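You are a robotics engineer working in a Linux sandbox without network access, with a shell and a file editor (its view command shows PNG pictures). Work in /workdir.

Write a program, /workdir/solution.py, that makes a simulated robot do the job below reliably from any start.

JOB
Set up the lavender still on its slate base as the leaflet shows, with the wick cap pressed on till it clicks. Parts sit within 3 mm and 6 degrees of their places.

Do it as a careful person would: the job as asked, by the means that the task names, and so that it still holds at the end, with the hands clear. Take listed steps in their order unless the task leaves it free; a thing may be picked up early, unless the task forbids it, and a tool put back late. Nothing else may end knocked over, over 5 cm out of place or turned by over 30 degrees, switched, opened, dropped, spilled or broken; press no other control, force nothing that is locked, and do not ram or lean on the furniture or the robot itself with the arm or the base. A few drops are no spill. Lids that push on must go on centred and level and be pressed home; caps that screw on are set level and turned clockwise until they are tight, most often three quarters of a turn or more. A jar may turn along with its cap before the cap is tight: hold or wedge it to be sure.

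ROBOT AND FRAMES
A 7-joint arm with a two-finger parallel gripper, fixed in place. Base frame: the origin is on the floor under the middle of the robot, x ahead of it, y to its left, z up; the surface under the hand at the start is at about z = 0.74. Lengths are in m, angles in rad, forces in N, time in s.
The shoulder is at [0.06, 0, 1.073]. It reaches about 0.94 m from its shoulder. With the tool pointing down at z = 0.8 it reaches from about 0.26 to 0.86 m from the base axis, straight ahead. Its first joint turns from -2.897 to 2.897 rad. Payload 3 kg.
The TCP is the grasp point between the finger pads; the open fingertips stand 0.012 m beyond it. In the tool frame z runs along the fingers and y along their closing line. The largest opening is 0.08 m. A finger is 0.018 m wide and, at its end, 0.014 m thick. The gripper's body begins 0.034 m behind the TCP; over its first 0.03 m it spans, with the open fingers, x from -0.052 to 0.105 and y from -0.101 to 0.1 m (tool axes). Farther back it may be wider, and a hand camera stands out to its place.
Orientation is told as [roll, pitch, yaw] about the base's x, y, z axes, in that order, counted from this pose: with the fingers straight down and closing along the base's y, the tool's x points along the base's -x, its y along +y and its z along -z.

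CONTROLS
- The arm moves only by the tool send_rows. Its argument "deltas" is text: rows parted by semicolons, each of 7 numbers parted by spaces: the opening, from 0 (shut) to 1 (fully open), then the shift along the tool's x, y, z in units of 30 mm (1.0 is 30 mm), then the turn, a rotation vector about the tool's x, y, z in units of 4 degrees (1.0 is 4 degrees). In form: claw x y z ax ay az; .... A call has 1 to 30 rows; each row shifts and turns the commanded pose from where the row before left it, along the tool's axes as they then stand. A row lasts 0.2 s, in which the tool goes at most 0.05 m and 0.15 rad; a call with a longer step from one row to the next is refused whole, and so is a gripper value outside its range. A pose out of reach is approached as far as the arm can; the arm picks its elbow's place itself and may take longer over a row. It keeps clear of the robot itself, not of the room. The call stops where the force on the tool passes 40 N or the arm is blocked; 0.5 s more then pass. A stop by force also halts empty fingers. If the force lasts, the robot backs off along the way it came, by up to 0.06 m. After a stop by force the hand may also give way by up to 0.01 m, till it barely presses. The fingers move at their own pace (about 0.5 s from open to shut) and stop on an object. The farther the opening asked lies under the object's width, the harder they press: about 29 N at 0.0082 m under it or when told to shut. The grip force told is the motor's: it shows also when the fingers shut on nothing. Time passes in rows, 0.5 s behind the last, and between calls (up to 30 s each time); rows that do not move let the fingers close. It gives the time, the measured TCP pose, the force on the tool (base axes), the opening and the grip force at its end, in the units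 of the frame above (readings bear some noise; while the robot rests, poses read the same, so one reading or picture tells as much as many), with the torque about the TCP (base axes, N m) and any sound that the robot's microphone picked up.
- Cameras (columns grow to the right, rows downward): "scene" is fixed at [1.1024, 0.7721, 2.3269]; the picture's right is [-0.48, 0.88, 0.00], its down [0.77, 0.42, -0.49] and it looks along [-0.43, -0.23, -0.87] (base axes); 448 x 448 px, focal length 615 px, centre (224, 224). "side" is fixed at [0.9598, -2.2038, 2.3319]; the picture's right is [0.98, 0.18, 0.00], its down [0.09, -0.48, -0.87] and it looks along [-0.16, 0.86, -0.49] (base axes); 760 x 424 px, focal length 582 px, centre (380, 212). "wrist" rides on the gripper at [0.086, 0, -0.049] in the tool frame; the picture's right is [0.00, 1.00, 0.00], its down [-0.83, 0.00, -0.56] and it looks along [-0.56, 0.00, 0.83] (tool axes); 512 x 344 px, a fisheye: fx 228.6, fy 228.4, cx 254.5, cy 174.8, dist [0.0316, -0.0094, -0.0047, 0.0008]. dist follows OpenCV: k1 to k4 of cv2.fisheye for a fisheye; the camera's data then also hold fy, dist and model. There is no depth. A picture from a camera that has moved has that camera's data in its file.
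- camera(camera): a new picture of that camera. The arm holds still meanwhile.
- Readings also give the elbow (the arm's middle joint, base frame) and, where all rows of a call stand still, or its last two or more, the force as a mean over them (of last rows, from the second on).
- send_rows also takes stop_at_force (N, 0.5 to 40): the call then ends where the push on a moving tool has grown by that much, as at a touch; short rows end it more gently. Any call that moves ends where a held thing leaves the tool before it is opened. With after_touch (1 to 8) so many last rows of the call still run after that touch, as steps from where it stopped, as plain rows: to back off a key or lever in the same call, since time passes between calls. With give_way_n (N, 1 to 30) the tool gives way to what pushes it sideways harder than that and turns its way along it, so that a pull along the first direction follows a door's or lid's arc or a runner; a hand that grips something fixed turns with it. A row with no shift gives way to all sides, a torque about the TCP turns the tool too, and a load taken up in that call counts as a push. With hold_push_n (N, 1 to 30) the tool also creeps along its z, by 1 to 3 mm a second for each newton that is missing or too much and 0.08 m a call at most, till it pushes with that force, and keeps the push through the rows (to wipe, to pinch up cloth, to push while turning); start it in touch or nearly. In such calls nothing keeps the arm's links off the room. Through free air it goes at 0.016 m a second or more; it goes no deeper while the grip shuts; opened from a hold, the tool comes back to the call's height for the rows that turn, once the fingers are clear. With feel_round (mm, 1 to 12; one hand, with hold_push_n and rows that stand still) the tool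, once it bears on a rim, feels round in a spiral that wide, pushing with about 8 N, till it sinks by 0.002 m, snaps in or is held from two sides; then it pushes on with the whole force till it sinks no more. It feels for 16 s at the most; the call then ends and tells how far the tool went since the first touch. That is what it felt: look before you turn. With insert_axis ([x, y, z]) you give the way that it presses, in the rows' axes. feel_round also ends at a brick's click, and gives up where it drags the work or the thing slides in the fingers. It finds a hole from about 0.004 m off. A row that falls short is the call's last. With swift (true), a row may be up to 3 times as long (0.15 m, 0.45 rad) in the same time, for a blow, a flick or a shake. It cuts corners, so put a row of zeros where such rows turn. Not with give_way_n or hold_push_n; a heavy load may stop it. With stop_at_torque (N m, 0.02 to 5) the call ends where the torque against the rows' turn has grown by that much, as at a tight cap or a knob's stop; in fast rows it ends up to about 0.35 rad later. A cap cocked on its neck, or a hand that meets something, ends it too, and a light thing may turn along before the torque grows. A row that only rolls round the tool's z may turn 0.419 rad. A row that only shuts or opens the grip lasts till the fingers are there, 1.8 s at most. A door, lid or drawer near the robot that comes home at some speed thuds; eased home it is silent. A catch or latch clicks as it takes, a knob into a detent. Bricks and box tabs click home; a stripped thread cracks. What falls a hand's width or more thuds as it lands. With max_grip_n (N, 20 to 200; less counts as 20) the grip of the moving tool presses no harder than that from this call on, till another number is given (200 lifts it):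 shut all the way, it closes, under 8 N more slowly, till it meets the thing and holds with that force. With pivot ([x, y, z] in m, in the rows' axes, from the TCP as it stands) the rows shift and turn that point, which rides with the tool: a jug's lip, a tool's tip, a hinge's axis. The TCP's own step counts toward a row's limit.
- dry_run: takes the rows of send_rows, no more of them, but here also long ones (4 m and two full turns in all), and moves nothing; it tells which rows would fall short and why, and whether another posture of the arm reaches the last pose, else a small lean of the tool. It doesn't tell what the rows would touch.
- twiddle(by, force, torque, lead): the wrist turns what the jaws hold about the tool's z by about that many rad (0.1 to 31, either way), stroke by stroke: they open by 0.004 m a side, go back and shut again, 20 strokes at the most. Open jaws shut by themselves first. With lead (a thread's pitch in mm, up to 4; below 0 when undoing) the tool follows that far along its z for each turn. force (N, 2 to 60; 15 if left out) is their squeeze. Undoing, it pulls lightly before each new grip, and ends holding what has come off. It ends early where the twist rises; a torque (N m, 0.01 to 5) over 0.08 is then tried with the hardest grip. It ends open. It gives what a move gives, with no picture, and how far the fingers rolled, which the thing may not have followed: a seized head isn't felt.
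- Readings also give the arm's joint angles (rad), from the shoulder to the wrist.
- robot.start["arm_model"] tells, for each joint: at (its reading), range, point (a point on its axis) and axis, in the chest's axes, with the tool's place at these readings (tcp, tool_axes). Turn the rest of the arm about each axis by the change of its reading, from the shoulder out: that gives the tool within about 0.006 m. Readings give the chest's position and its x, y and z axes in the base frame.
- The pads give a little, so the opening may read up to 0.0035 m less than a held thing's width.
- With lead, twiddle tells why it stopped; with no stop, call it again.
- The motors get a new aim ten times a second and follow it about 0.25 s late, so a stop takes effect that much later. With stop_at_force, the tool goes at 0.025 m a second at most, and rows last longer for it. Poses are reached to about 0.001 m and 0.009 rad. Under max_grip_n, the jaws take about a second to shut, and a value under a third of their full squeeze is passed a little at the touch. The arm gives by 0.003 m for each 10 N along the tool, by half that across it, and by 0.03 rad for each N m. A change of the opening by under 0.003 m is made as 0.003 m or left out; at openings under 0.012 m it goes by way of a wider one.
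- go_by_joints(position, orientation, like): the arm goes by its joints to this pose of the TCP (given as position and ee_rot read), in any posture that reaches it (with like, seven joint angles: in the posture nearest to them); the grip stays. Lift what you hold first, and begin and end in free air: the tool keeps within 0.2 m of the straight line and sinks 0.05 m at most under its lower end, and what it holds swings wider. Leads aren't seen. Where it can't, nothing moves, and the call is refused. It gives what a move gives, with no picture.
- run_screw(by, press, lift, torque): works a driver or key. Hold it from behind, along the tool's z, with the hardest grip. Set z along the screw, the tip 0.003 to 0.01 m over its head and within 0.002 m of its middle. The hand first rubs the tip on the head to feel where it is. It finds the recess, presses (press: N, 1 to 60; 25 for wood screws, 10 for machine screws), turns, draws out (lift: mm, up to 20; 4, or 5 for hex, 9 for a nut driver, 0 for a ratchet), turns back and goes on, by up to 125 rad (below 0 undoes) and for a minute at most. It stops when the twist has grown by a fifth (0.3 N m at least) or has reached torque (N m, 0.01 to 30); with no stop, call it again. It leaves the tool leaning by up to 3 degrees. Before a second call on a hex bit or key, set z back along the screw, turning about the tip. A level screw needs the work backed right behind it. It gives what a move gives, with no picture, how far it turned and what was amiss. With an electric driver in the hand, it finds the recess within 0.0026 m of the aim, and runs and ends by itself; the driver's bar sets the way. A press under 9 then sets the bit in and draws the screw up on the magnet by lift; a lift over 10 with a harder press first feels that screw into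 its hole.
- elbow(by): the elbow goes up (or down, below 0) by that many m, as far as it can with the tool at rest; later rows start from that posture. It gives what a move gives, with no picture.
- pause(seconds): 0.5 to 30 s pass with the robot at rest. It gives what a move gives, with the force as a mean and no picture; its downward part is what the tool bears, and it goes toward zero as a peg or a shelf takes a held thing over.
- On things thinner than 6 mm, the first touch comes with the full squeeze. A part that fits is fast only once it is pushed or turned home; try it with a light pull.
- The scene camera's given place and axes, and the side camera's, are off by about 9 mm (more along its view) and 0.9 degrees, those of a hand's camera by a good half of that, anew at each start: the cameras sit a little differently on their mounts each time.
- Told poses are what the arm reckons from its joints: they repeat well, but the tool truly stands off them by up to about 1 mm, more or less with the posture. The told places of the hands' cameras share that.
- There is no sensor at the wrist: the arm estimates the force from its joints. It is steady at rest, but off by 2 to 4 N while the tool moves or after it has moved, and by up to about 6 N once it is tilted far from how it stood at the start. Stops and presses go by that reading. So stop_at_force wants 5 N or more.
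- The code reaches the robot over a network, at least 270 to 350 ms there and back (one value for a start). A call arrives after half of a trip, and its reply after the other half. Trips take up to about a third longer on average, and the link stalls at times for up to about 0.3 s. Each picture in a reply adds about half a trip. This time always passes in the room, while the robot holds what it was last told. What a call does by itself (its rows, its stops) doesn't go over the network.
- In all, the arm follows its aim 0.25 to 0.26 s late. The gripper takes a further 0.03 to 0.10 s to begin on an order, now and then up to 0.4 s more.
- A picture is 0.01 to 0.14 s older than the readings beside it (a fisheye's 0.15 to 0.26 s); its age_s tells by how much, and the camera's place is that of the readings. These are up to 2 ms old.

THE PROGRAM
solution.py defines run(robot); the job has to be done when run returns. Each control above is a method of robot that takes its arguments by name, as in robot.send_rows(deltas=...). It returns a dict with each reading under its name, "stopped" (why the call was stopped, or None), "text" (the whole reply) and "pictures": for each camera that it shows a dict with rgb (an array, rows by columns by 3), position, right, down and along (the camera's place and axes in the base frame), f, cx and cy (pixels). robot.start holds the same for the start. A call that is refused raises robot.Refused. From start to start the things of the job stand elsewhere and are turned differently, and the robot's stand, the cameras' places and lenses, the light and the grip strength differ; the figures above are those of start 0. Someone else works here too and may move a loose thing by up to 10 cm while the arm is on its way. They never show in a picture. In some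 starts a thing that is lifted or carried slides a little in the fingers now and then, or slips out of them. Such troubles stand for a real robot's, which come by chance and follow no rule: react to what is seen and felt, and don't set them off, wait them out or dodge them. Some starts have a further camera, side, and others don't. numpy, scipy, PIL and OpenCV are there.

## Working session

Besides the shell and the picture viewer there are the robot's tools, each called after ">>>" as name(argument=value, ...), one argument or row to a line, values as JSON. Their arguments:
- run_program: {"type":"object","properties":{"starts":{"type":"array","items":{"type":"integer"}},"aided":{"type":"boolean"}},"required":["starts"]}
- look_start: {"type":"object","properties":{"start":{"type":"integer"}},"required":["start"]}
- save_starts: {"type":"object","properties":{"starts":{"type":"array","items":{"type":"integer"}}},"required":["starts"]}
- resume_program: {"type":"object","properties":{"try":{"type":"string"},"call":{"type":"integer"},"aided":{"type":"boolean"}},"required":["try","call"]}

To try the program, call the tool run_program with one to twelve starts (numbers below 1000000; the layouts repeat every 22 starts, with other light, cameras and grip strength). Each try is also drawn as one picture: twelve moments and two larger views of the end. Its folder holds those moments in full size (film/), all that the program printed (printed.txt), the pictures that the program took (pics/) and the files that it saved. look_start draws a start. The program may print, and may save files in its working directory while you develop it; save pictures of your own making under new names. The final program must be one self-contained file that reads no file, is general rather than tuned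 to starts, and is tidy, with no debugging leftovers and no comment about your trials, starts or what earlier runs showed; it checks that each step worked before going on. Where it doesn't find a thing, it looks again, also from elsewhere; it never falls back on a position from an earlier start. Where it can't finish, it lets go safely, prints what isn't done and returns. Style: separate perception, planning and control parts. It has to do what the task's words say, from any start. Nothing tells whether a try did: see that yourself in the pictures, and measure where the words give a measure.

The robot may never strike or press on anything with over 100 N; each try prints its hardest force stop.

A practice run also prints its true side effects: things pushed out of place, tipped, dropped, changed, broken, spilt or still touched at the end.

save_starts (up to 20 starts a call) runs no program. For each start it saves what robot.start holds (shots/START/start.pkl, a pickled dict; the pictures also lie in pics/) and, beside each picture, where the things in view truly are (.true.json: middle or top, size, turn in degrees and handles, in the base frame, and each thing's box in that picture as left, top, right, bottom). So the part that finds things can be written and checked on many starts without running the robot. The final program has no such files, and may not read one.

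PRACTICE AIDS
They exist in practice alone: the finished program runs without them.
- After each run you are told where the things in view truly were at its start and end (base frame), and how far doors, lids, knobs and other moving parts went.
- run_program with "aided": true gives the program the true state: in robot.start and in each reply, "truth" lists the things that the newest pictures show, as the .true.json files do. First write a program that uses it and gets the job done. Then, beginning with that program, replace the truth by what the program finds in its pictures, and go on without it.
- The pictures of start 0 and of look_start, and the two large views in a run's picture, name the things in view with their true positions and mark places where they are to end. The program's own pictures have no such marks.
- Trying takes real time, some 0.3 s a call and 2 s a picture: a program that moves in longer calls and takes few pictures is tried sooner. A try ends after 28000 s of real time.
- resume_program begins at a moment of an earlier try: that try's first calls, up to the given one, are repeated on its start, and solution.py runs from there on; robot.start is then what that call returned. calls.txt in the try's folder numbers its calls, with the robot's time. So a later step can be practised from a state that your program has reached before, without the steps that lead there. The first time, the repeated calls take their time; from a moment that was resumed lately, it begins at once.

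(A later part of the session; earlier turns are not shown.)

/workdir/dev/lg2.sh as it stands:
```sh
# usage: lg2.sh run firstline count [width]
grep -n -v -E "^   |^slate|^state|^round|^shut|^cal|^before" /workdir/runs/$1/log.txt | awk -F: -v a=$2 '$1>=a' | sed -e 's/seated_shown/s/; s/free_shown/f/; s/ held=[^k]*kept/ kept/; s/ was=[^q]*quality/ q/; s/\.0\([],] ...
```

>>> run_program(
  starts=[9,6,14,2,7,8,13,15],
  aided=true,
)

```text
start 9: the program ran to its end; ended at 1176 s after 562 calls; force stops 0; side effects: none; picture: runs/017_start9/film.png
truly, at the start (base frame, m): slate base middle [0.436, 0.577, 0.751], turned -43.0 degrees; iron leg middle [0.089, 0.66, 0.785], turned -52.0 degrees; iron leg middle [0.113, 0.629, 0.785], turned -52.0 degrees; iron leg middle [0.138, 0.597, 0.785], turned -52.0 degrees; iron leg middle [0.123, 0.687, 0.785], turned -52.0 degrees; iron leg middle [0.148, 0.656, 0.785], turned -52.0 degrees; iron leg middle [0.173, 0.624, 0.785], turned -52.0 degrees; trivet ring middle [0.496, 0.74, 0.747], turned 41.0 degrees; trivet ring middle [0.202, 0.761, 0.747], turned 151.0 degrees; spirit burner middle [0.227, 0.508, 0.755], turned -38.0 degrees; small beaker middle [0.255, 0.597, 0.761], turned -131.0 degrees; copper boiler middle [0.595, 0.39, 0.777], turned -51.0 degrees; copper column middle [0.361, 0.417, 0.766], turned 90.0 degrees; lavender cartridge middle [0.587, 0.6, 0.753], turned 43.0 degrees; onion head middle [0.452, 0.322, 0.77], turned -23.0 degrees; cooling bucket middle [0.745, 0.213, 0.775], turned 49.0 degrees
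truly, at the end (base frame, m): slate base middle [0.436, 0.577, 0.751], turned -43.0 degrees; iron leg middle [0.442, 0.538, 0.783], turned -57.0 degrees; iron leg middle [0.502, 0.481, 0.783], turned -96.0 degrees; iron leg middle [0.521, 0.562, 0.783], turned -84.0 degrees; iron leg middle [0.336, 0.637, 0.783], turned -71.0 degrees; iron leg middle [0.417, 0.661, 0.783], turned -72.0 degrees; iron leg middle [0.396, 0.581, 0.783], turned -71.0 degrees; trivet ring middle [0.491, 0.53, 0.815], turned -43.0 degrees; trivet ring middle [0.384, 0.624, 0.815], turned -164.0 degrees; spirit burner middle [0.383, 0.627, 0.773], turned -57.0 degrees; small beaker middle [0.489, 0.528, 0.779], turned -94.0 degrees; copper boiler middle [0.382, 0.627, 0.851], turned -23.0 degrees; copper column middle [0.383, 0.627, 0.905], turned 95.0 degrees; lavender cartridge middle [0.384, 0.627, 0.906], turned -24.0 degrees; onion head middle [0.383, 0.627, 0.952], turned -3.0 degrees; cooling bucket middle [0.488, 0.526, 0.849], turned 79.0 degrees
drops ['BEAKER']
At the beaker: a part slipped out of the fingers.
At the beaker: a part isn't where it was.
The still is set up.

start 6: the program ran to its end; ended at 1827 s after 687 calls; force stops 0; side effects: none; picture: runs/017_start6/film.png
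truly, at the start (base frame, m): slate base middle [0.469, 0.501, 0.751], turned -48.0 degrees; iron leg middle [0.22, 0.534, 0.785], turned -59.0 degrees; trivet ring middle [0.265, 0.671, 0.747], turned -47.0 degrees; trivet ring middle [0.039, 0.756, 0.747], turned 45.0 degrees; spirit burner middle [0.233, 0.45, 0.755], turned -125.0 degrees; small beaker middle [0.286, 0.489, 0.761], turned 162.0 degrees; copper boiler middle [0.642, 0.297, 0.777], turned 75.0 degrees; copper column middle [0.396, 0.378, 0.766], turned 114.0 degrees; lavender cartridge middle [0.412, 0.27, 0.753], turned -108.0 degrees; onion head middle [0.54, 0.19, 0.77], turned 132.0 degrees; cooling bucket middle [0.609, 0.096, 0.775], turned -161.0 degrees; cooling coil middle [0.774, 0.213, 0.783], turned -114.0 degrees; swan neck pipe middle [0.442, 0.827, 0.807], turned -71.0 degrees; wick cap middle [0.32, 0.34, 0.752], turned 84.0 degrees
truly, at the end (base frame, m): slate base middle [0.469, 0.501, 0.751], turned -48.0 degrees; iron leg middle [0.374, 0.569, 0.783], turned -83.0 degrees; iron leg middle [0.455, 0.587, 0.783], turned -83.0 degrees; iron leg middle [0.553, 0.479, 0.783], turned -95.0 degrees; iron leg middle [0.471, 0.462, 0.783], turned -95.0 degrees; trivet ring middle [0.423, 0.557, 0.815], turned -48.0 degrees; trivet ring middle [0.52, 0.45, 0.815], turned -48.0 degrees; spirit burner middle [0.421, 0.555, 0.773], turned -149.0 degrees; small beaker middle [0.517, 0.447, 0.779], turned 130.0 degrees; copper boiler middle [0.421, 0.555, 0.851], turned 99.0 degrees; copper column middle [0.421, 0.554, 0.905], turned 126.0 degrees; lavender cartridge middle [0.421, 0.554, 0.906], turned -83.0 degrees; onion head middle [0.422, 0.553, 0.952], turned 171.0 degrees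; cooling bucket middle [0.516, 0.446, 0.849], turned -126.0 degrees; cooling coil middle [0.517, 0.447, 0.869], turned -46.0 degrees; swan neck pipe middle [0.371, 0.76, 0.747], turned -60.0 degrees
drops ['PIPE']
At the beaker: a part slipped out of the fingers.
At the pipe: a part slipped out of the fingers.
At the pipe: there is no way to take the pipe.
At the pipe: there is no way to take the pipe.
At the pipe: there is no way to take the pipe.
At the pipe: there is no way to take the pipe.
At the pipe: there is no way to take the pipe.
At the pipe: there is no way to take the pipe.
At the pipe: there is no way to take the pipe.
At the pipe: there is no way to take the pipe.
At the pipe: there is no way to take the pipe.
At the pipe: there is no way to take the pipe.
At the pipe: there is no way to take the pipe.
Stopped: the pipe has been tried often enough.
Not done: pipe.

start 14: the program ran to its end; ended at 3050 s after 1191 calls; force stops 0; side effects: still column on the floor; picture: runs/017_start14/film.png
truly, at the start (base frame, m): slate base middle [0.437, 0.458, 0.751], turned -49.0 degrees; iron leg middle [0.084, 0.571, 0.785], turned -47.0 degrees; iron leg middle [0.111, 0.541, 0.785], turned -47.0 degrees; iron leg middle [0.138, 0.512, 0.785], turned -47.0 degrees; iron leg middle [0.116, 0.6, 0.785], turned -47.0 degrees; iron leg middle [0.143, 0.571, 0.785], turned -47.0 degrees; iron leg middle [0.17, 0.542, 0.785], turned -47.0 degrees; trivet ring middle [0.25, 0.6, 0.747], turned -49.0 degrees; trivet ring middle [0.044, 0.811, 0.747], turned 104.0 degrees; spirit burner middle [0.268, 0.309, 0.755], turned 96.0 degrees; small beaker middle [0.329, 0.387, 0.761], turned -30.0 degrees; copper boiler middle [0.626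, 0.298, 0.777], turned 61.0 degrees; copper column middle [0.465, 0.242, 0.766], turned -101.0 degrees; lavender cartridge middle [0.362, 0.296, 0.753], turned -71.0 degrees; onion head middle [0.536, 0.134, 0.77], turned -35.0 degrees; cooling bucket middle [0.678, 0.006, 0.775], turned -46.0 degrees
truly, at the end (base frame, m): slate base middle [0.437, 0.458, 0.751], turned -49.0 degrees; iron leg middle [0.494, 0.356, 0.783], turned -84.0 degrees; iron leg middle [0.52, 0.435, 0.783], turned -71.0 degrees; trivet ring middle [0.392, 0.515, 0.815], turned -48.0 degrees; trivet ring middle [0.482, 0.405, 0.815], turned 72.0 degrees; spirit burner middle [0.389, 0.512, 0.773], turned 91.0 degrees; small beaker middle [0.485, 0.404, 0.779], turned -45.0 degrees; copper boiler middle [0.389, 0.513, 0.851], turned 97.0 degrees; copper column middle [-0.174, 0.386, 0.028], turned -122.0 degrees; lavender cartridge middle [0.362, 0.296, 0.753], turned -71.0 degrees; onion head middle [0.536, 0.134, 0.77], turned -35.0 degrees; cooling bucket middle [0.486, 0.406, 0.849], turned 2.0 degrees; cooling coil middle [0.732, 0.151, 0.783], turned -49.0 degrees; swan neck pipe middle [0.358, 0.79, 0.807], turned -32.0 degrees; wick cap middle [0.389, 0.512, 0.793], turned -46.0 degrees
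drops ['BURNER', 'COLUMN']
At the burner: a part slipped out of the fingers.
At the burner: a part slipped out of the fingers.
At the beaker: a part isn't where it was.
At the column: a part slipped out of the fingers.
At the column: the column is missing.
At the column: the column is missing.
At the column: the column is missing.
At the column: the column is missing.
At the column: the column is missing.
At the column: the column is missing.
At the column: the column is missing.
At the column: the column is missing.
At the column: the column is missing.
At the column: the column is missing.
At the column: the column is missing.
Stopped: the column has been tried often enough.
Not done: column, coil, cartridge, head, pipe.

start 2: the program ran to its end; ended at 2495 s after 1052 calls; force stops 0; side effects: still head on the floor; picture: runs/017_start2/film.png
truly, at the start (base frame, m): slate base middle [0.498, 0.524, 0.751], turned 135.0 degrees; iron leg middle [0.14, 0.471, 0.785], turned -47.0 degrees; iron leg middle [0.167, 0.441, 0.785], turned -47.0 degrees; iron leg middle [0.145, 0.53, 0.785], turned -47.0 degrees; iron leg middle [0.172, 0.501, 0.785], turned -47.0 degrees; iron leg middle [0.2, 0.471, 0.785], turned -47.0 degrees; trivet ring middle [0.234, 0.637, 0.747], turned -57.0 degrees; trivet ring middle [0.082, 0.762, 0.747], turned -152.0 degrees; spirit burner middle [0.387, 0.174, 0.755], turned 110.0 degrees; small beaker middle [0.523, 0.281, 0.761], turned -23.0 degrees; copper boiler middle [0.701, 0.353, 0.777], turned 163.0 degrees; copper column middle [0.474, 0.217, 0.766], turned 44.0 degrees; lavender cartridge middle [0.349, 0.473, 0.753], turned -66.0 degrees; onion head middle [0.533, 0.059, 0.77], turned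 -35.0 degrees; cooling bucket middle [0.665, 0.023, 0.775], turned 134.0 degrees; cooling coil middle [0.795, 0.197, 0.783], turned 95.0 degrees
truly, at the end (base frame, m): slate base middle [0.498, 0.524, 0.751], turned 135.0 degrees; iron leg middle [0.595, 0.46, 0.783], turned -92.0 degrees; iron leg middle [0.515, 0.438, 0.783], turned -80.0 degrees; iron leg middle [0.413, 0.54, 0.783], turned 36.0 degrees; trivet ring middle [0.553, 0.471, 0.815], turned -106.0 degrees; trivet ring middle [0.444, 0.573, 0.815], turned 135.0 degrees; spirit burner middle [0.55, 0.473, 0.773], turned 125.0 degrees; small beaker middle [0.447, 0.575, 0.779], turned 7.0 degrees; copper boiler middle [0.55, 0.473, 0.851], turned 178.0 degrees; copper column middle [0.55, 0.472, 0.905], turned 59.0 degrees; lavender cartridge middle [0.549, 0.47, 0.906], turned -73.0 degrees; onion head middle [0.771, -1.113, 0.03], turned -29.0 degrees; cooling bucket middle [0.447, 0.576, 0.849], turned -180.0 degrees; cooling coil middle [0.446, 0.576, 0.869], turned 135.0 degrees; swan neck pipe middle [0.356, 0.794, 0.807], turned -75.0 degrees
drops ['BEAKER', 'LEG', 'HEAD']
At the beaker: a part slipped out of the fingers.
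At the wick cap: a part isn't where it was.
At the leg 2: a part slipped out of the fingers.
At the head: a part slipped out of the fingers.
At the head: the head is missing.
At the head: the head is missing.
At the head: the head is missing.
At the head: the head is missing.
At the head: the head is missing.
At the head: the head is missing.
At the head: the head is missing.
At the head: the head is missing.
At the head: the head is missing.
At the head: the head is missing.
At the head: the head is missing.
Stopped: the head has been tried often enough.
Not done: head, pipe.

start 7: the program ran to its end; ended at 1310 s after 527 calls; force stops 0; side effects: none; picture: runs/017_start7/film.png
truly, at the start (base frame, m): slate base middle [0.432, 0.409, 0.751], turned -48.0 degrees; iron leg middle [0.105, 0.544, 0.785], turned -57.0 degrees; iron leg middle [0.127, 0.51, 0.785], turned -57.0 degrees; iron leg middle [0.148, 0.477, 0.785], turned -57.0 degrees; iron leg middle [0.142, 0.568, 0.785], turned -57.0 degrees; iron leg middle [0.164, 0.534, 0.785], turned -57.0 degrees; iron leg middle [0.185, 0.5, 0.785], turned -57.0 degrees; trivet ring middle [0.236, 0.631, 0.747], turned -52.0 degrees; trivet ring middle [0.106, 0.744, 0.747], turned -155.0 degrees; spirit burner middle [0.346, 0.334, 0.755], turned -51.0 degrees; small beaker middle [0.281, 0.313, 0.761], turned -147.0 degrees; copper boiler middle [0.632, 0.24, 0.777], turned -42.0 degrees; copper column middle [0.489, 0.172, 0.766], turned 72.0 degrees; lavender cartridge middle [0.417, 0.248, 0.753], turned -109.0 degrees; onion head middle [0.615, 0.45, 0.77], turned -54.0 degrees; cooling bucket middle [0.576, 0.103, 0.775], turned 38.0 degrees
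truly, at the end (base frame, m): slate base middle [0.432, 0.409, 0.751], turned -48.0 degrees; iron leg middle [0.337, 0.477, 0.783], turned -92.0 degrees; iron leg middle [0.435, 0.37, 0.783], turned -141.0 degrees; iron leg middle [0.492, 0.309, 0.783], turned -106.0 degrees; iron leg middle [0.418, 0.495, 0.783], turned -80.0 degrees; iron leg middle [0.394, 0.415, 0.783], turned -70.0 degrees; iron leg middle [0.517, 0.388, 0.783], turned -68.0 degrees; trivet ring middle [0.386, 0.465, 0.815], turned -48.0 degrees; trivet ring middle [0.479, 0.357, 0.815], turned 73.0 degrees; spirit burner middle [0.383, 0.463, 0.773], turned -39.0 degrees; small beaker middle [0.48, 0.356, 0.779], turned -158.0 degrees; copper boiler middle [0.384, 0.463, 0.851], turned -6.0 degrees; copper column middle [0.383, 0.463, 0.905], turned 108.0 degrees; lavender cartridge middle [0.429, 0.266, 0.753], turned -108.0 degrees; onion head middle [0.615, 0.45, 0.77], turned -54.0 degrees; cooling bucket middle [0.482, 0.355, 0.849], turned 62.0 degrees
drops ['CAP', 'CARTRIDGE']
At the wick cap: a part slipped out of the fingers.
At the cartridge: a part slipped out of the fingers.
At the cartridge: there is no way to take the cartridge.
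At the cartridge: there is no way to take the cartridge.
At the cartridge: there is no way to take the cartridge.
At the cartridge: there is no way to take the cartridge.
At the cartridge: there is no way to take the cartridge.
At the cartridge: there is no way to take the cartridge.
At the cartridge: there is no way to take the cartridge.
At the cartridge: there is no way to take the cartridge.
At the cartridge: there is no way to take the cartridge.
At the cartridge: there is no way to take the cartridge.
At the cartridge: there is no way to take the cartridge.
Stopped: the cartridge has been tried often enough.
Not done: cartridge, head, pipe.

start 8: the program ran to its end; ended at 1102 s after 511 calls; force stops 0; side effects: none; picture: runs/017_start8/film.png
truly, at the start (base frame, m): slate base middle [0.444, 0.536, 0.751], turned 68.0 degrees; iron leg middle [0.002, 0.543, 0.785], turned -42.0 degrees; iron leg middle [0.032, 0.516, 0.785], turned -42.0 degrees; iron leg middle [0.061, 0.489, 0.785], turned -42.0 degrees; iron leg middle [0.031, 0.575, 0.785], turned -42.0 degrees; iron leg middle [0.061, 0.549, 0.785], turned -42.0 degrees; iron leg middle [0.091, 0.522, 0.785], turned -42.0 degrees; trivet ring middle [0.164, 0.608, 0.747], turned -147.0 degrees; trivet ring middle [-0.017, 0.776, 0.747], turned 5.0 degrees; spirit burner middle [0.164, 0.423, 0.755], turned -115.0 degrees; small beaker middle [0.256, 0.346, 0.761], turned 138.0 degrees; copper boiler middle [0.564, 0.269, 0.777], turned 91.0 degrees; copper column middle [0.321, 0.22, 0.766], turned -55.0 degrees; lavender cartridge middle [0.333, 0.313, 0.753], turned -125.0 degrees; onion head middle [0.428, 0.181, 0.77], turned 130.0 degrees; cooling bucket middle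 [0.621, 0.009, 0.775], turned 106.0 degrees
truly, at the end (base frame, m): slate base middle [0.444, 0.536, 0.751], turned 68.0 degrees; trivet ring middle [0.417, 0.466, 0.815], turned -172.0 degrees; copper boiler middle [0.416, 0.469, 0.851], turned 111.0 degrees; copper column middle [0.417, 0.469, 0.905], turned -35.0 degrees; onion head middle [0.417, 0.469, 0.952], turned 168.0 degrees; cooling bucket middle [0.471, 0.602, 0.849], turned 163.0 degrees; cooling coil middle [0.472, 0.603, 0.869], turned 68.0 degrees; swan neck pipe middle [0.444, 0.536, 0.953], turned 68.0 degrees
drops ['BEAKER', 'RING']
At the beaker: a part slipped out of the fingers.
At the flame ring: a part slipped out of the fingers.
The still is set up.

start 13: the program ran to its end; ended at 4466 s after 1570 calls; force stops 0; side effects: none; picture: runs/017_start13/film.png
truly, at the start (base frame, m): slate base middle [0.516, 0.375, 0.751], turned -45.0 degrees; iron leg middle [0.16, 0.461, 0.785], turned -46.0 degrees; iron leg middle [0.188, 0.432, 0.785], turned -46.0 degrees; iron leg middle [0.215, 0.403, 0.785], turned -46.0 degrees; iron leg middle [0.192, 0.492, 0.785], turned -46.0 degrees; iron leg middle [0.219, 0.463, 0.785], turned -46.0 degrees; iron leg middle [0.247, 0.434, 0.785], turned -46.0 degrees; trivet ring middle [0.331, 0.535, 0.747], turned -56.0 degrees; trivet ring middle [0.161, 0.679, 0.747], turned 153.0 degrees; spirit burner middle [0.385, 0.315, 0.755], turned -19.0 degrees; small beaker middle [0.685, 0.445, 0.761], turned -35.0 degrees; copper boiler middle [0.641, 0.185, 0.777], turned -49.0 degrees; copper column middle [0.54, 0.138, 0.766], turned -41.0 degrees; lavender cartridge middle [0.758, 0.239, 0.753], turned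 131.0 degrees; onion head middle [0.616, 0.051, 0.77], turned -35.0 degrees; cooling bucket middle [0.801, -0.086, 0.775], turned -43.0 degrees
truly, at the end (base frame, m): slate base middle [0.516, 0.375, 0.751], turned -45.0 degrees; iron leg middle [0.478, 0.379, 0.783], turned -79.0 degrees; iron leg middle [0.58, 0.277, 0.783], turned -91.0 degrees; iron leg middle [0.499, 0.459, 0.783], turned -79.0 degrees; iron leg middle [0.601, 0.358, 0.783], turned -67.0 degrees; trivet ring middle [0.468, 0.429, 0.815], turned -45.0 degrees; trivet ring middle [0.564, 0.324, 0.815], turned 75.0 degrees; spirit burner middle [0.464, 0.426, 0.773], turned -16.0 degrees; small beaker middle [0.568, 0.324, 0.779], turned -31.0 degrees; copper boiler middle [0.465, 0.426, 0.851], turned -22.0 degrees; copper column middle [0.464, 0.426, 0.905], turned -7.0 degrees; lavender cartridge middle [0.65, 0.861, 0.762], turned 105.0 degrees; onion head middle [0.616, 0.051, 0.77], turned -35.0 degrees; cooling bucket middle [0.567, 0.323, 0.849], turned -4.0 degrees; cooling coil middle [0.568, 0.324, 0.869], turned -45.0 degrees; swan neck pipe middle [0.449, 0.64, 0.807], turned -57.0 degrees
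drops ['LEG', 'COLUMN', 'CARTRIDGE']
At the bucket: a part isn't where it was.
At the column: a part slipped out of the fingers.
At the column: a part slipped out of the fingers.
At the cartridge: a part slipped out of the fingers.
At the cartridge: the cartridge is missing.
At the cartridge: the cartridge is missing.
At the cartridge: the cartridge is missing.
At the cartridge: the cartridge is missing.
At the cartridge: the cartridge is missing.
At the cartridge: the cartridge is missing.
At the cartridge: the cartridge is missing.
At the cartridge: the cartridge is missing.
At the cartridge: the cartridge is missing.
At the cartridge: the cartridge is missing.
At the cartridge: the cartridge is missing.
Stopped: the cartridge has been tried often enough.
Not done: cartridge, head, pipe.

start 15: the program ran to its end; ended at 3369 s after 1356 calls; force stops 0; side effects: none; picture: runs/017_start15/film.png
truly, at the start (base frame, m): slate base middle [0.521, 0.59, 0.751], turned -118.0 degrees; iron leg middle [0.081, 0.559, 0.785], turned -61.0 degrees; iron leg middle [0.101, 0.524, 0.785], turned -61.0 degrees; iron leg middle [0.121, 0.489, 0.785], turned -61.0 degrees; iron leg middle [0.12, 0.581, 0.785], turned -61.0 degrees; iron leg middle [0.139, 0.546, 0.785], turned -61.0 degrees; iron leg middle [0.159, 0.511, 0.785], turned -61.0 degrees; trivet ring middle [0.245, 0.62, 0.747], turned -30.0 degrees; trivet ring middle [0.043, 0.737, 0.747], turned 88.0 degrees; spirit burner middle [0.337, 0.269, 0.755], turned 131.0 degrees; small beaker middle [0.353, 0.342, 0.761], turned 122.0 degrees; copper boiler middle [0.59, 0.251, 0.777], turned -45.0 degrees; copper column middle [0.693, 0.137, 0.766], turned 98.0 degrees; lavender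 cartridge middle [0.507, 0.342, 0.753], turned -79.0 degrees; onion head middle [0.428, 0.227, 0.77], turned -73.0 degrees; cooling bucket middle [0.557, 0.083, 0.775], turned 36.0 degrees
truly, at the end (base frame, m): slate base middle [0.522, 0.587, 0.751], turned -117.0 degrees; iron leg middle [0.308, 0.411, 0.747], turned -157.0 degrees; iron leg middle [0.527, 0.497, 0.784], turned 61.0 degrees; iron leg middle [0.483, 0.581, 0.785], turned -59.0 degrees; iron leg middle [0.761, 0.64, 0.747], turned -173.0 degrees; iron leg middle [0.522, 0.628, 0.784], turned -39.0 degrees; iron leg middle [0.406, 0.497, 0.765], turned 6.0 degrees; trivet ring middle [0.483, 0.519, 0.793], turned 4.0 degrees; trivet ring middle [0.57, 0.649, 0.79], turned -13.0 degrees; spirit burner middle [0.554, 0.652, 0.773], turned 25.0 degrees; small beaker middle [0.488, 0.523, 0.779], turned 130.0 degrees; copper boiler middle [0.59, 0.251, 0.777], turned -45.0 degrees; copper column middle [0.693, 0.137, 0.766], turned 98.0 degrees; lavender cartridge middle [0.507, 0.342, 0.753], turned -79.0 degrees; onion head middle [0.428, 0.227, 0.77], turned -73.0 degrees; cooling bucket middle [0.557, 0.083, 0.775], turned 36.0 degrees
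drops ['CAP', 'LEG', 'PIPE']
At the wick cap: a part slipped out of the fingers.
At the wick cap: a part isn't where it was.
At the leg 1: a part slipped out of the fingers.
At the leg 6: the leg 6 is missing.
At the leg 6: a part slipped out of the fingers.
At the flame ring: the flame ring isn't seen in its place.
At the beaker: the flame ring isn't seen in its place.
At the beaker: the flame ring isn't seen in its place.
At the beaker: the flame ring isn't seen in its place.
At the beaker: the flame ring isn't seen in its place.
At the beaker: the flame ring isn't seen in its place.
At the drop ring: the slate isn't where it was.
At the drop ring: the slate isn't where it was.
At the drop ring: the drop ring isn't seen in its place.
At the flame ring: the drop ring isn't seen in its place.
At the flame ring: the drop ring isn't seen in its place.
At the flame ring: the drop ring isn't seen in its place.
At the flame ring: the drop ring isn't seen in its place.
At the flame ring: the drop ring isn't seen in its place.
At the flame ring: the drop ring isn't seen in its place.
At the flame ring: the drop ring isn't seen in its place.
At the flame ring: the drop ring isn't seen in its place.
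At the flame ring: the drop ring isn't seen in its place.
At the flame ring: the drop ring isn't seen in its place.
Stopped: the flame ring has been tried often enough.
Not done: flame ring, drop ring, boiler, bucket, column, coil, cartridge, head, pipe.
```

```bash
cd /workdir/runs; sh ../dev/lg2.sh 017_start15 1 110 190
```

```text
47:scene placed 0 missing [] 
54:look [burner] body=[336,268.6,738.5]/[0,0,0] q=0.704 grip=[0,0,21.8]/[-0,-164,-0] cost=3.89 to=burner
66:load [burner] kept=0.673 merit=0.673 slid=[-0.2,0.2,-0.5]/[-0,-0.3,-0.1] most=0.656
72:sunk [burner] proud=-0.556 miss=[0.9,-0,-0.6]
79:measure [burner] off=[-0.8,1.1,0]/[-0,-0,-24] shown=0.777 misfit=0.44
86:look [beaker] body=[352.4,341.6,738.5]/[0,0,0] q=0.837 grip=[0,0,29.3]/[-0,-172,-0] cost=1.19 to=beaker
97:load [beaker] kept=0.716 merit=0.716 slid=[-0,0.3,-1]/[-0,-0.8,-0] most=1.29
103:sunk [beaker] proud=-0.255 miss=[0,0.4,-0.3]
110:measure [beaker] off=[-0.4,-0.6,0]/[0,0,168] shown=0.825 misfit=0.243
117:look [wick cap] body=[182.2,419.4,738.5]/[0,0,0] q=0.669 grip=[0,0,16.8]/[-0,-172,-0] cost=2.72 to=wick cap
126:drop [wick cap] name=CAP at=[372.6,579.6,808.3]/[0.1,0,166.6] k=16 n=32
128:trouble [wick cap] what=a part slipped out of the fingers tool=[372.7,580.1,824.4]/[177.3,-20.6,12.5]
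146:inspect [wick cap] name=beaker s=0.687 f=0.665 off=0.21 part=[0.6,0.2,0]/[0,0,168]
147:doubt [wick cap] shape=COIL body=[629.5,394.8,738.5]/[0,0,3.4] q=0.375
148:stray [wick cap] shape=CAP body=[498.5,508.1,769.5]/[22.8,87.9,-22.8] q=0.439 close=0.392 middle=[372.7,580.1,824.4]
149:scene placed 2 missing ['wick cap'] 
166:inspect [wick cap] name=beaker s=0.751 f=0.784 off=0.0676 part=[0.1,-0.2,0.1]/[-0,0,168]
167:inspect [wick cap] name=burner s=0.718 f=0.73 off=0.685 part=[-1.6,1.3,0]/[-0,-0,-24]
168:doubt [wick cap] shape=COIL body=[629.5,394.8,738.5]/[0,0,3.4] q=0.478
169:stray [wick cap] shape=CAP body=[319.6,577.3,751.5]/[11.2,89.5,-11.2] q=0.586 close=0.283 middle=[509.6,501.9,769.5]
170:scene placed 2 missing ['wick cap'] 
185:inspect [wick cap] name=burner s=0.733 f=0.731 off=0.406 part=[-1,0.7,0]/[0,-0,-24]
186:stray [wick cap] shape=CAP body=[322.7,580.3,754.1]/[28.7,86.7,-10.6] q=0.456 close=0.197 middle=[553.7,692.9,769.1]
187:scene placed 2 missing ['wick cap'] 
202:doubt [wick cap] shape=COIL body=[629.5,394.8,738.5]/[0,0,3.4] q=0.478
203:stray [wick cap] shape=CAP body=[859,550.3,751.5]/[-88.5,54.5,88.5] q=0.298 close=0.261 middle=[765.9,486,751.5]
204:scene placed 2 missing ['wick cap'] 
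234:stray [wick cap] shape=CAP body=[330.9,560.5,751.5]/[-101.2,41.4,101.2] q=0.466 close=0 middle=[400,400]
235:scene placed 2 missing ['wick cap'] 
248:inspect [wick cap] name=beaker s=0.712 f=0.793 off=0.174 part=[0.5,0.1,0.1]/[0,0,168]
249:doubt [wick cap] shape=COIL body=[629.5,394.8,738.5]/[0,0,3.4] q=0.418
250:stray [wick cap] shape=CAP body=[335.8,571.7,751.5]/[-119.6,15.2,119.6] q=0.56 close=0.56 middle=[321.8,569.4,751.5]
251:scene placed 2 missing ['wick cap'] 
267:inspect [wick cap] name=beaker s=0.752 f=0.761 off=0.137 part=[0.4,0.1,0.1]/[0,0,168]
268:inspect [wick cap] name=burner s=0.752 f=0.707 off=0.678 part=[-1.5,1.3,0.1]/[-0,-0,-24]
269:doubt [wick cap] shape=COIL body=[629.5,394.8,738.5]/[0,0,3.4] q=0.457
270:stray [wick cap] shape=CAP body=[323,576.7,738.5]/[0,0,0] q=0.504 close=0.228 middle=[457.1,514.3,769.5]
271:scene placed 2 missing ['wick cap'] 
287:inspect [wick cap] name=beaker s=0.739 f=0.771 off=0.128 part=[0.2,-0.2,0.2]/[0,-0,168]
288:inspect [wick cap] name=burner s=0.721 f=0.716 off=0.489 part=[-1.2,0.9,0.1]/[0,-0,-24]
289:doubt [wick cap] shape=COIL body=[629.5,394.8,738.5]/[0,0,3.4] q=0.455
290:stray [wick cap] shape=CAP body=[318.8,577.8,751.5]/[11.9,89.4,-11.9] q=0.547 close=0.203 middle=[517.1,624.4,769.5]
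291:scene placed 2 missing ['wick cap'] 
298:look [wick cap] body=[336.5,571.9,751.5]/[-119.9,14.6,119.9] q=0.64 grip=[-9.1,0,14.2]/[0,115,0] cost=10.7 to=None
309:load [wick cap] kept=0.717 merit=0.717 slid=[-0.4,0.3,-0]/[0,0,-0.1] most=0.467
314:sunk [wick cap] proud=0.0883 miss=[-0.4,-0.3,0.1]
327:doubt [wick cap] shape=COIL body=[629.5,394.8,738.5]/[0,0,3.4] q=0.415
328:stray [wick cap] shape=CAP body=[287,420.1,738.5]/[0,0,0] q=0.772 close=0.772 middle=[280,420,756.5]
329:scene placed 2 missing [] 
335:look [wick cap] body=[290.3,424.1,738.5]/[0,0,0] q=0 grip=[0,0,16.8]/[0,172,0] cost=2.23 to=wick cap
336:trouble [wick cap] what=a part isn't where it was tool=[287.7,420.1,814.7]/[168.7,54.9,-11.6]
349:doubt [wick cap] shape=COIL body=[629.5,394.8,738.5]/[0,0,3.4] q=0.418
350:doubt [wick cap] shape=CAP body=[287,420.1,738.5]/[0,0,0] q=0
351:stray [wick cap] shape=CAP body=[355.2,478.7,738.5]/[0,0,0] q=0.767 close=0.767 middle=[287,420.1,751.1]
352:scene placed 2 missing [] 
358:look [wick cap] body=[354.1,479.3,738.5]/[0,0,0] q=0.638 grip=[0,0,16.8]/[0,172,0] cost=2.15 to=wick cap
369:load [wick cap] kept=0.645 merit=0.645 slid=[-0.3,0.2,-0.4]/[-0.1,0.1,0] most=0.396
375:sunk [wick cap] proud=1.13 miss=[0.2,-0.2,1.1]
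382:measure [wick cap] off=[-1.9,1.2,0]/[-0,-0,168] shown=0.725 misfit=0.489
392:pressed [wick cap] clicked=True force=22
401:look [leg 1] body=[81.5,558.5,747.5]/[0,0,0] q=0.566 grip=[0,0,57.3]/[-0,-164,-0] cost=2.32 to=leg 1
410:drop [leg 1] name=LEG at=[167.9,605,867.4]/[0.1,0,166.3] k=6 n=31
412:trouble [leg 1] what=a part slipped out of the fingers tool=[168.3,604.9,924.9]/[175.4,-21.1,24.6]
430:stray [leg 1] shape=LEG body=[221.6,779.1,758.9]/[-40.7,88.2,29.5] q=0.712 close=0.089 middle=[168.3,604.9,924.9]
431:scene placed 3 missing ['leg 6'] 
446:stray [leg 1] shape=LEG body=[88.7,556.6,747.5]/[0,0,0] q=0.126 close=0 middle=[247.3,804.2,755.4]
447:scene placed 3 missing ['leg 6'] 
477:doubt [leg 1] shape=COIL body=[629.5,394.8,738.5]/[0,0,3.4] q=0.479
478:stray [leg 1] shape=LEG body=[512.9,625.9,745.5]/[-0,-0,-118.1] q=0.208 close=0 middle=[400,400]
479:scene placed 3 missing ['leg 6'] 
491:inspect [leg 1] name=wick cap s=0.806 f=0.822 off=0.0382 part=[-0.6,0.6,0]/[0,-0,168]
492:inspect [leg 1] name=beaker s=0.783 f=0.762 off=0.146 part=[0.2,-0.3,0.2]/[0,-0,168.1]
493:doubt [leg 1] shape=COIL body=[629.5,394.8,738.5]/[0,0,3.4] q=0.463
494:stray [leg 1] shape=LEG body=[585.8,430.3,745.5]/[-18.1,88.7,18.1] q=0.281 close=0.203 middle=[512.9,625.9,781.5]
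495:scene placed 3 missing ['leg 6'] 
511:inspect [leg 1] name=beaker s=0.764 f=0.712 off=0.353 part=[-0.8,-0.6,0.2]/[0,0,168]
512:stray [leg 1] shape=LEG body=[639.7,301.6,745.5]/[-122.1,10.6,122.1] q=0.444 close=0.281 middle=[619,444.3,745.5]
513:scene placed 3 missing ['leg 6'] 
530:stray [leg 1] shape=LEG body=[529.3,141.4,745.5]/[3.5,89.9,-3.5] q=0.322 close=0 middle=[604.2,307.8,745.5]
531:scene placed 3 missing ['leg 6'] 
538:look [leg 1] body=[119.2,580.1,747.5]/[0,0,0] q=0.449 grip=[0,0,57.3]/[-0,-164,-0] cost=2.31 to=leg 1
549:load [leg 1] kept=0.59 merit=0.59 slid=[-0.5,0.4,-0.1]/[0.2,-0.1,0.2] most=0.56
555:sunk [leg 1] proud=-0.177 miss=[-0.2,-0,-0.2]
562:measure [leg 1] off=[0.4,0.2,-0]/[-0,-0,-36] shown=0.863 misfit=0.13
568:look [leg 2] body=[100.7,523.6,747.5]/[0,0,0] q=0.492 grip=[0,0,58]/[-0,-156,-0] cost=3.74 to=leg 2
580:load [leg 2] kept=0.584 merit=0.584 slid=[-0.2,0.4,-0.1]/[-0.1,0.2,-0.2] most=0.597
586:sunk [leg 2] proud=-0.475 miss=[0,0.3,-0.5]
593:measure [leg 2] off=[0,0.7,-0]/[0,-0,-24] shown=0.791 misfit=0.246
600:look [leg 3] body=[139,546,747.5]/[0,0,0] q=0.85 grip=[0,0,55]/[0,180,0] cost=0.118 to=leg 3
611:load [leg 3] kept=0.515 merit=0.515 slid=[0.1,0,-0.4]/[0.2,0.4,-0] most=0.483
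617:sunk [leg 3] proud=0.203 miss=[-0.2,0.6,0.2]
624:measure [leg 3] off=[-1,-0.4,-0]/[0,0,168] shown=0.838 misfit=0.368
630:look [leg 4] body=[159.6,510.9,747.5]/[0,0,0] q=0.839 grip=[0,0,55]/[0,180,0] cost=0.126 to=leg 4
641:load [leg 4] kept=0.553 merit=0.553 slid=[-0.4,-0.1,0.1]/[-0.1,-0,0] most=0.407
647:sunk [leg 4] proud=-0.279 miss=[0.4,0.1,-0.3]
654:measure [leg 4] off=[-0.6,0.8,-0]/[0,-0,120] shown=0.872 misfit=0.325
661:look [leg 5] body=[119.9,489.1,747.5]/[0,0,0] q=0.819 grip=[0,0,55]/[0,180,0] cost=0.347 to=leg 5
672:load [leg 5] kept=0.63 merit=0.63 slid=[-0.3,0.2,-0.6]/[0.1,0.4,-0] most=0.618
678:sunk [leg 5] proud=-0.0433 miss=[0.6,0.8,-0]
685:measure [leg 5] off=[-1.1,-0.3,-0]/[0,0,-144] shown=0.813 misfit=0.378
688:trouble [leg 6] what=the leg 6 is missing tool=[483.9,574.1,860.4]/[-136.1,117.8,-0.5]
704:inspect [leg 6] name=leg 5 s=0.648 f=0.723 off=0.19 part=[-0.3,0.5,0]/[0,0,-144]
705:inspect [leg 6] name=leg 4 s=0.723 f=0.79 off=0.0615 part=[0.1,-0.1,0]/[0,-0,120]
706:inspect [leg 6] name=leg 3 s=0.693 f=0.777 off=0.163 part=[-0.1,-0.5,0]/[0.1,0,168]
707:inspect [leg 6] name=leg 2 s=0.811 f=0.808 off=0.251 part=[-0.6,0.4,0]/[0,-0,-24]
708:inspect [leg 6] name=leg 1 s=0.759 f=0.84 off=0.111 part=[-0.1,0.3,-0]/[-0,-0,-36]
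709:inspect [leg 6] name=wick cap s=0.816 f=0.862 off=0.149 part=[-0.5,0.9,0.1]/[0,0,168]
710:inspect [leg 6] name=beaker s=0.722 f=0.779 off=0.126 part=[0.2,-0.3,0.2]/[-0,0,168]
711:doubt [leg 6] shape=COIL body=[629.5,394.8,738.5]/[0,0,3.4] q=0.413
712:stray [leg 6] shape=LEG body=[598,431.3,732.6]/[-8.9,85.9,9.8] q=0.299 close=0.282 middle=[483.9,574.1,860.4]
```

View /workdir/runs/017_start15/film.png

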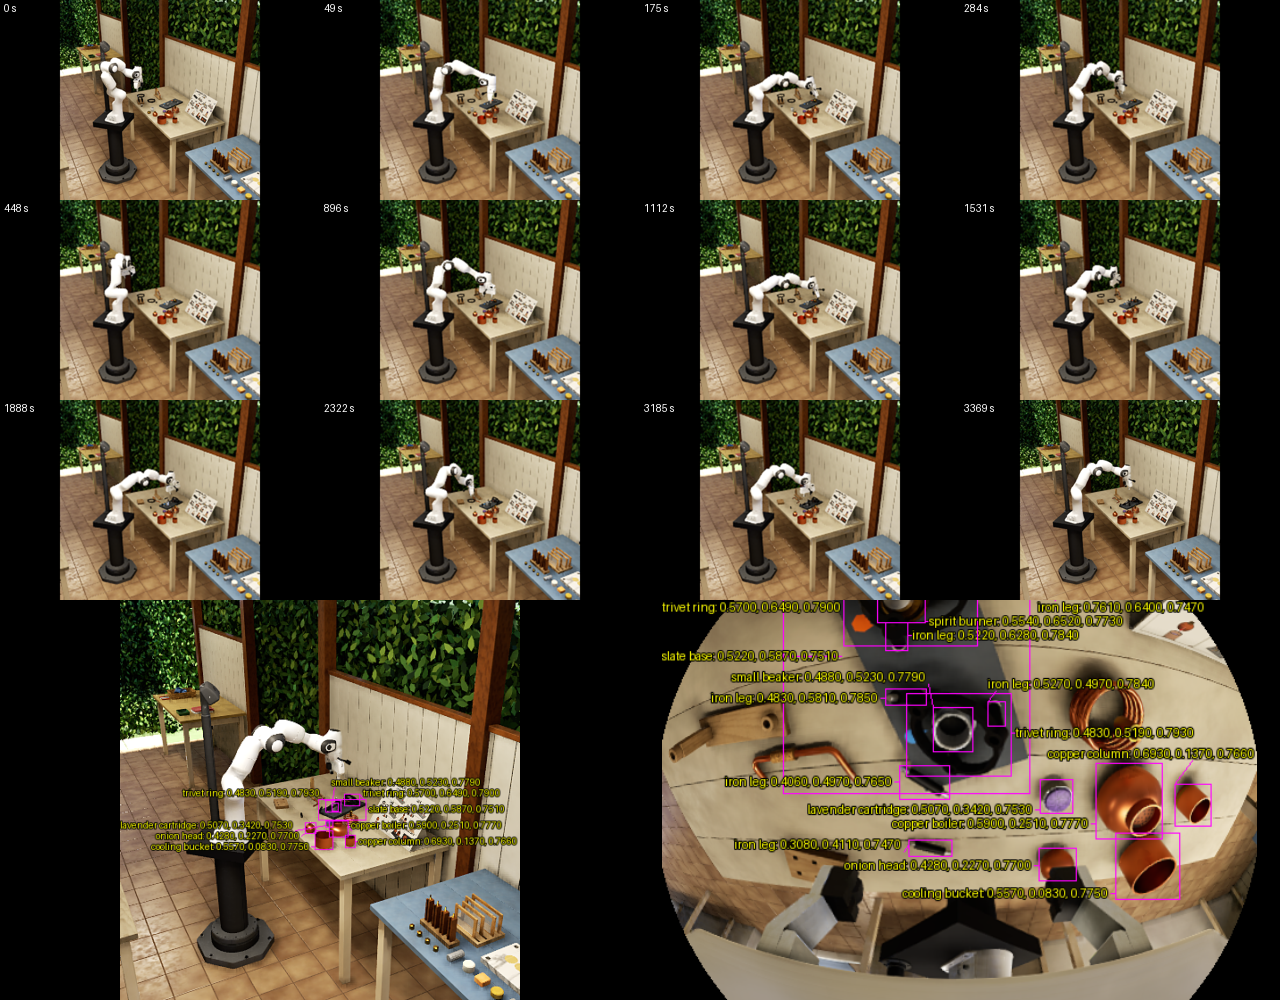

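```bash
cd /workdir/runs; sh ../dev/lg2.sh 017_start15 712 70 190 | grep -v -E "shape=COIL|inspect.*(leg [0-9]|cap|beaker) s=0.[678]"; ls 017_start15/film; grep -n "" 017_start15/calls.txt | head -3
```

```text
712:stray [leg 6] shape=LEG body=[598,431.3,732.6]/[-8.9,85.9,9.8] q=0.299 close=0.282 middle=[483.9,574.1,860.4]
713:scene placed 8 missing ['leg 6'] 
732:stray [leg 6] shape=LEG body=[642,291.5,745.5]/[-113.7,24.7,113.7] q=0.433 close=0.272 middle=[633.1,438.8,734.9]
733:scene placed 8 missing ['leg 6'] 
750:stray [leg 6] shape=LEG body=[599.4,129.1,745.5]/[-119.6,15.1,119.6] q=0.365 close=0 middle=[609.3,306.4,745.5]
751:scene placed 8 missing ['leg 6'] 
766:stray [leg 6] shape=LEG body=[385.9,40.4,745.5]/[-37.7,84.2,37.7] q=0.179 close=0 middle=[564.5,138.1,745.5]
767:scene placed 8 missing ['leg 6'] 
794:stray [leg 6] shape=LEG body=[229.6,781.2,765.8]/[-40.2,98.1,37] q=0.569 close=0.0586 middle=[400,400]
795:scene placed 8 missing ['leg 6'] 
811:stray [leg 6] shape=LEG body=[218.6,778.3,760.2]/[-24.2,95.6,41.2] q=0.526 close=0.526 middle=[252.8,807.4,757.5]
812:scene placed 8 missing ['leg 6'] 
829:stray [leg 6] shape=LEG body=[294.4,138.6,745.5]/[-32,85.8,32] q=0.157 close=0 middle=[434.9,265.1,749.3]
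830:scene placed 8 missing ['leg 6'] 
846:stray [leg 6] shape=LEG body=[558,308.7,745.5]/[-0.3,90,0.3] q=0.367 close=0.367 middle=[617.2,375.8,755.2]
847:scene placed 8 missing ['leg 6'] 
855:look [leg 6] body=[283,765.5,750.5]/[0,0,-49.5] q=0.611 grip=[4.3,0,80.9]/[180,-0,0] cost=0.946 to=None
864:drop [leg 6] name=PIPE at=[302.6,614.4,794.5]/[0,0,-55.4] k=4 n=12
866:trouble [leg 6] what=a part slipped out of the fingers tool=[306,610.2,875.5]/[-159.4,83.3,0.4]
882:doubt [leg 6] shape=LEG body=[218.6,778.3,760.2]/[-24.2,95.6,41.2] q=0.427
883:stray [leg 6] shape=PIPE body=[345.3,674.8,733.6]/[56,-47.2,-55.8] q=0.643 close=0.643 middle=[306,610.2,875.5]
884:scene placed 8 missing [] LEG[0.245,0.802,0.757]t96 PIPE[0.297,0.659,0.752]t70
894:look [leg 6] body=[220,780.3,760.2]/[-22.3,95.8,39.6] q=0.752 grip=[-7.2,0,65.2]/[0,145,0] cost=8.49 to=leg 6
906:load [leg 6] kept=0.738 merit=0.738 slid=[-0.3,0.3,0.3]/[0,0.1,-0.1] most=0.351
912:sunk [leg 6] proud=11.9 miss=[-0.7,-0.3,11.9]
914:load [leg 6] kept=0.702 merit=0.702 slid=[-0.1,0.2,0]/[-0,0.2,0.1] most=0.298
916:pushed [leg 6] proud=11.5
920:load [leg 6] kept=0.707 merit=0.715 slid=[-0.1,0.2,-0.1]/[-0.1,4.2,0.2] most=4.09
926:sunk [leg 6] proud=11.1 miss=[-0,-0.5,11.1]
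928:load [leg 6] kept=0.755 merit=0.755 slid=[0.2,0.1,-0.3]/[0.1,0.3,-0.3] most=0.517
930:pushed [leg 6] proud=11
932:felt [leg 6] proud=6.62 text=mean force: [-1.44,0.63,7.91] | the tool went since the first touch: [-0.0013,0.0042,-0.0046]
936:load [leg 6] kept=0.539 merit=0.613 slid=[-3.7,0.1,-3.2]/[-0.3,4.1,0.8] most=5.99
942:sunk [leg 6] proud=11 miss=[-0.5,-0.6,11]
944:load [leg 6] kept=0.708 merit=0.708 slid=[0,-0,-0.1]/[-0,0.1,0.1] most=0.0912
946:pushed [leg 6] proud=11
948:felt [leg 6] proud=-0.745 text=mean force: [-1.39,0.12,7.62] | the tool went since the first touch: [0.0009,0.0026,-0.0122] | stopped in row 5: it sank and bears again,or is held from tw
955:measure [leg 6] off=[-0.6,1.4,-0]/[-0,0,-144] shown=0.395 misfit=0.512
964:look [flame ring] body=[45.6,736.1,738.5]/[0,0,87.6] q=0.778 grip=[40.9,23.6,15.5]/[155.9,-90,0] cost=0.374 to=flame ring
975:load [flame ring] kept=0.739 merit=0.739 slid=[-0.1,0.6,-0.8]/[0.1,-0,0.2] most=0.767
981:sunk [flame ring] proud=9.75 miss=[0.9,-0,9.8]
983:load [flame ring] kept=0.575 merit=0.645 slid=[-0.2,0.4,-0.7]/[0.2,2.8,0.2] most=3.16
985:pushed [flame ring] proud=-1.01
992:measure [flame ring] off=[0.4,-1,-0]/[0,0,-0.5] shown=0.275 misfit=0.346
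993:trouble [flame ring] what=the flame ring isn't seen in its place tool=[557.4,605.4,879.1]/[-3.3,180,-0.2]
1008:inspect [flame ring] name=flame ring s=0.262 f=0.302 off=0.107 part=[0.3,0.1,-0]/[-0,-0,0.1]
1009:inspect [flame ring] name=leg 5 s=0.392 f=0.453 off=0.359 part=[-0.7,0.8,0]/[0,0,-144]
1010:inspect [flame ring] name=leg 4 s=0.278 f=0.305 off=0.45 part=[-1.3,-0.3,0]/[0,-0,120]
1011:inspect [flame ring] name=beaker s=0.494 f=0.761 off=1.45 part=[0.9,3.8,0.7]/[-0.9,1.7,168.3]
1012:scene placed 9 missing [] PIPE[0.297,0.659,0.752]t70 BEAKER[0.489,0.523,0.778]t1
1017:measure [beaker] off=[-0.6,1.4,-0]/[-0,-0,0.6] shown=0.348 misfit=0.514
1018:trouble [beaker] what=the flame ring isn't seen in its place tool=[538.7,633.3,898.3]/[-162,-67,-11.7]
1036:inspect [beaker] name=flame ring s=0.261 f=0.289 off=0.176 part=[0.5,0.3,-0]/[-0,-0,0]
1037:inspect [beaker] name=leg 5 s=0.389 f=0.405 off=0.287 part=[-0.6,0.6,0]/[-0,0,-144]
1038:inspect [beaker] name=leg 4 s=0.29 f=0.292 off=0.51 part=[-1.5,-0.4,0.1]/[0,-0,120]
1039:scene placed 9 missing [] PIPE[0.297,0.659,0.752]t70 BEAKER[0.489,0.523,0.778]t1
1044:measure [beaker] off=[-0,1.2,-0]/[-0,-0,-0] shown=0.275 misfit=0.405
1045:trouble [beaker] what=the flame ring isn't seen in its place tool=[541.2,632.3,897.5]/[-162.2,-66.2,-11.4]
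1063:inspect [beaker] name=flame ring s=0.263 f=0.298 off=0.25 part=[0.5,0.5,-0.1]/[-0,-0,0.2]
1064:inspect [beaker] name=leg 5 s=0.417 f=0.451 off=0.112 part=[-0.1,0.3,0]/[0,0,-144]
1065:inspect [beaker] name=leg 4 s=0.304 f=0.386 off=0.508 part=[-1.5,-0.4,0]/[0,-0,120]
1066:scene placed 9 missing [] PIPE[0.297,0.659,0.752]t70 BEAKER[0.489,0.523,0.778]t1
1071:measure [beaker] off=[-0.3,1.9,-0.1]/[0,-0,0.9] shown=0.308 misfit=0.657
00_0s.png
01_49s.png
02_175s.png
03_284s.png
04_448s.png
05_896s.png
06_1112s.png
07_1531s.png
08_1888s.png
09_2322s.png
10_3185s.png
11_3369s.png
1:1 1.0 s send_rows
2:2 6.7 s send_rows
3:3 7.0 s camera
```

```bash
cd /workdir/runs; awk 'NR>=896 && NR<=995' 017_start15/log.txt | grep -E "^slate|pic |^sunk|^felt|^pushed|^measure" | cut -c1-170; cat ../dev/m1.py
```

```text
   pic 177 take 440MB
   pic 178 check_load 440MB
slate [leg 6] slate=[519.7, 590.1, 738.5]/[-0.0, -0.0, -118.0] was=[520.1, 589.1, 738.5]/[-0.0, -0.0, -118.1] shown=0.96
sunk [leg 6] proud=11.9 miss=[-0.7, -0.3, 11.9]
   pic 179 check_load 440MB
pushed [leg 6] proud=11.5
   pic 180 check_load 440MB
slate [leg 6] slate=[520.1, 590.1, 738.5]/[-0.0, -0.0, -118.0] was=[520.1, 589.1, 738.5]/[-0.0, -0.0, -118.1] shown=0.937
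sunk [leg 6] proud=11.1 miss=[-0.0, -0.5, 11.1]
   pic 181 check_load 440MB
pushed [leg 6] proud=11
felt [leg 6] proud=6.62 text=mean force: [-1.44, 0.63, 7.91] | the tool went since the first touch: [-0.0013, 0.0042, -0.0046]
   pic 182 check_load 440MB
slate [leg 6] slate=[519.8, 590.2, 738.5]/[-0.0, -0.0, -118.0] was=[520.1, 589.1, 738.5]/[-0.0, -0.0, -118.1] shown=0.968
sunk [leg 6] proud=11 miss=[-0.5, -0.6, 11.0]
   pic 183 check_load 440MB
pushed [leg 6] proud=11
felt [leg 6] proud=-0.745 text=mean force: [-1.39, 0.12, 7.62] | the tool went since the first touch: [0.0009, 0.0026, -0.0122] | stopped in row 5: it sank and bears agai
   pic 184 measure 440MB
slate [leg 6] slate=[521.3, 588.3, 738.5]/[-0.0, -0.0, -117.9] was=[520.1, 589.1, 738.5]/[-0.0, -0.0, -118.1] shown=0.674
measure [leg 6] off=[-0.6, 1.4, -0.0]/[-0.0, 0.0, -144.0] shown=0.395 misfit=0.512
   pic 185 line_up 440MB
   pic 186 take 440MB
   pic 187 check_load 440MB
slate [flame ring] slate=[520.0, 588.4, 738.5]/[-0.0, -0.0, -118.1] was=[520.1, 589.1, 738.5]/[-0.0, -0.0, -118.1] shown=0.569
sunk [flame ring] proud=9.75 miss=[0.9, -0.0, 9.8]
   pic 188 check_load 440MB
pushed [flame ring] proud=-1.01
   pic 189 measure 440MB
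slate [flame ring] slate=[519.9, 588.3, 738.5]/[-0.0, -0.0, -118.1] was=[520.1, 589.1, 738.5]/[-0.0, -0.0, -118.1] shown=0.537
measure [flame ring] off=[0.4, -1.0, -0.0]/[0.0, 0.0, -0.5] shown=0.275 misfit=0.346
from logs import *
run=sys.argv[1];L,P=loadlog(run)
idx=[int(a) for a in sys.argv[2:]]
mont([lab(P[i]['picture']['rgb'],f"{i} {P[i]['tag']}") for i in idx],3)
```

```bash
cd /workdir/dev; python m1.py 017_start15 182 183 184 187 188 189 190 191 193
```

```text
(no output)
```

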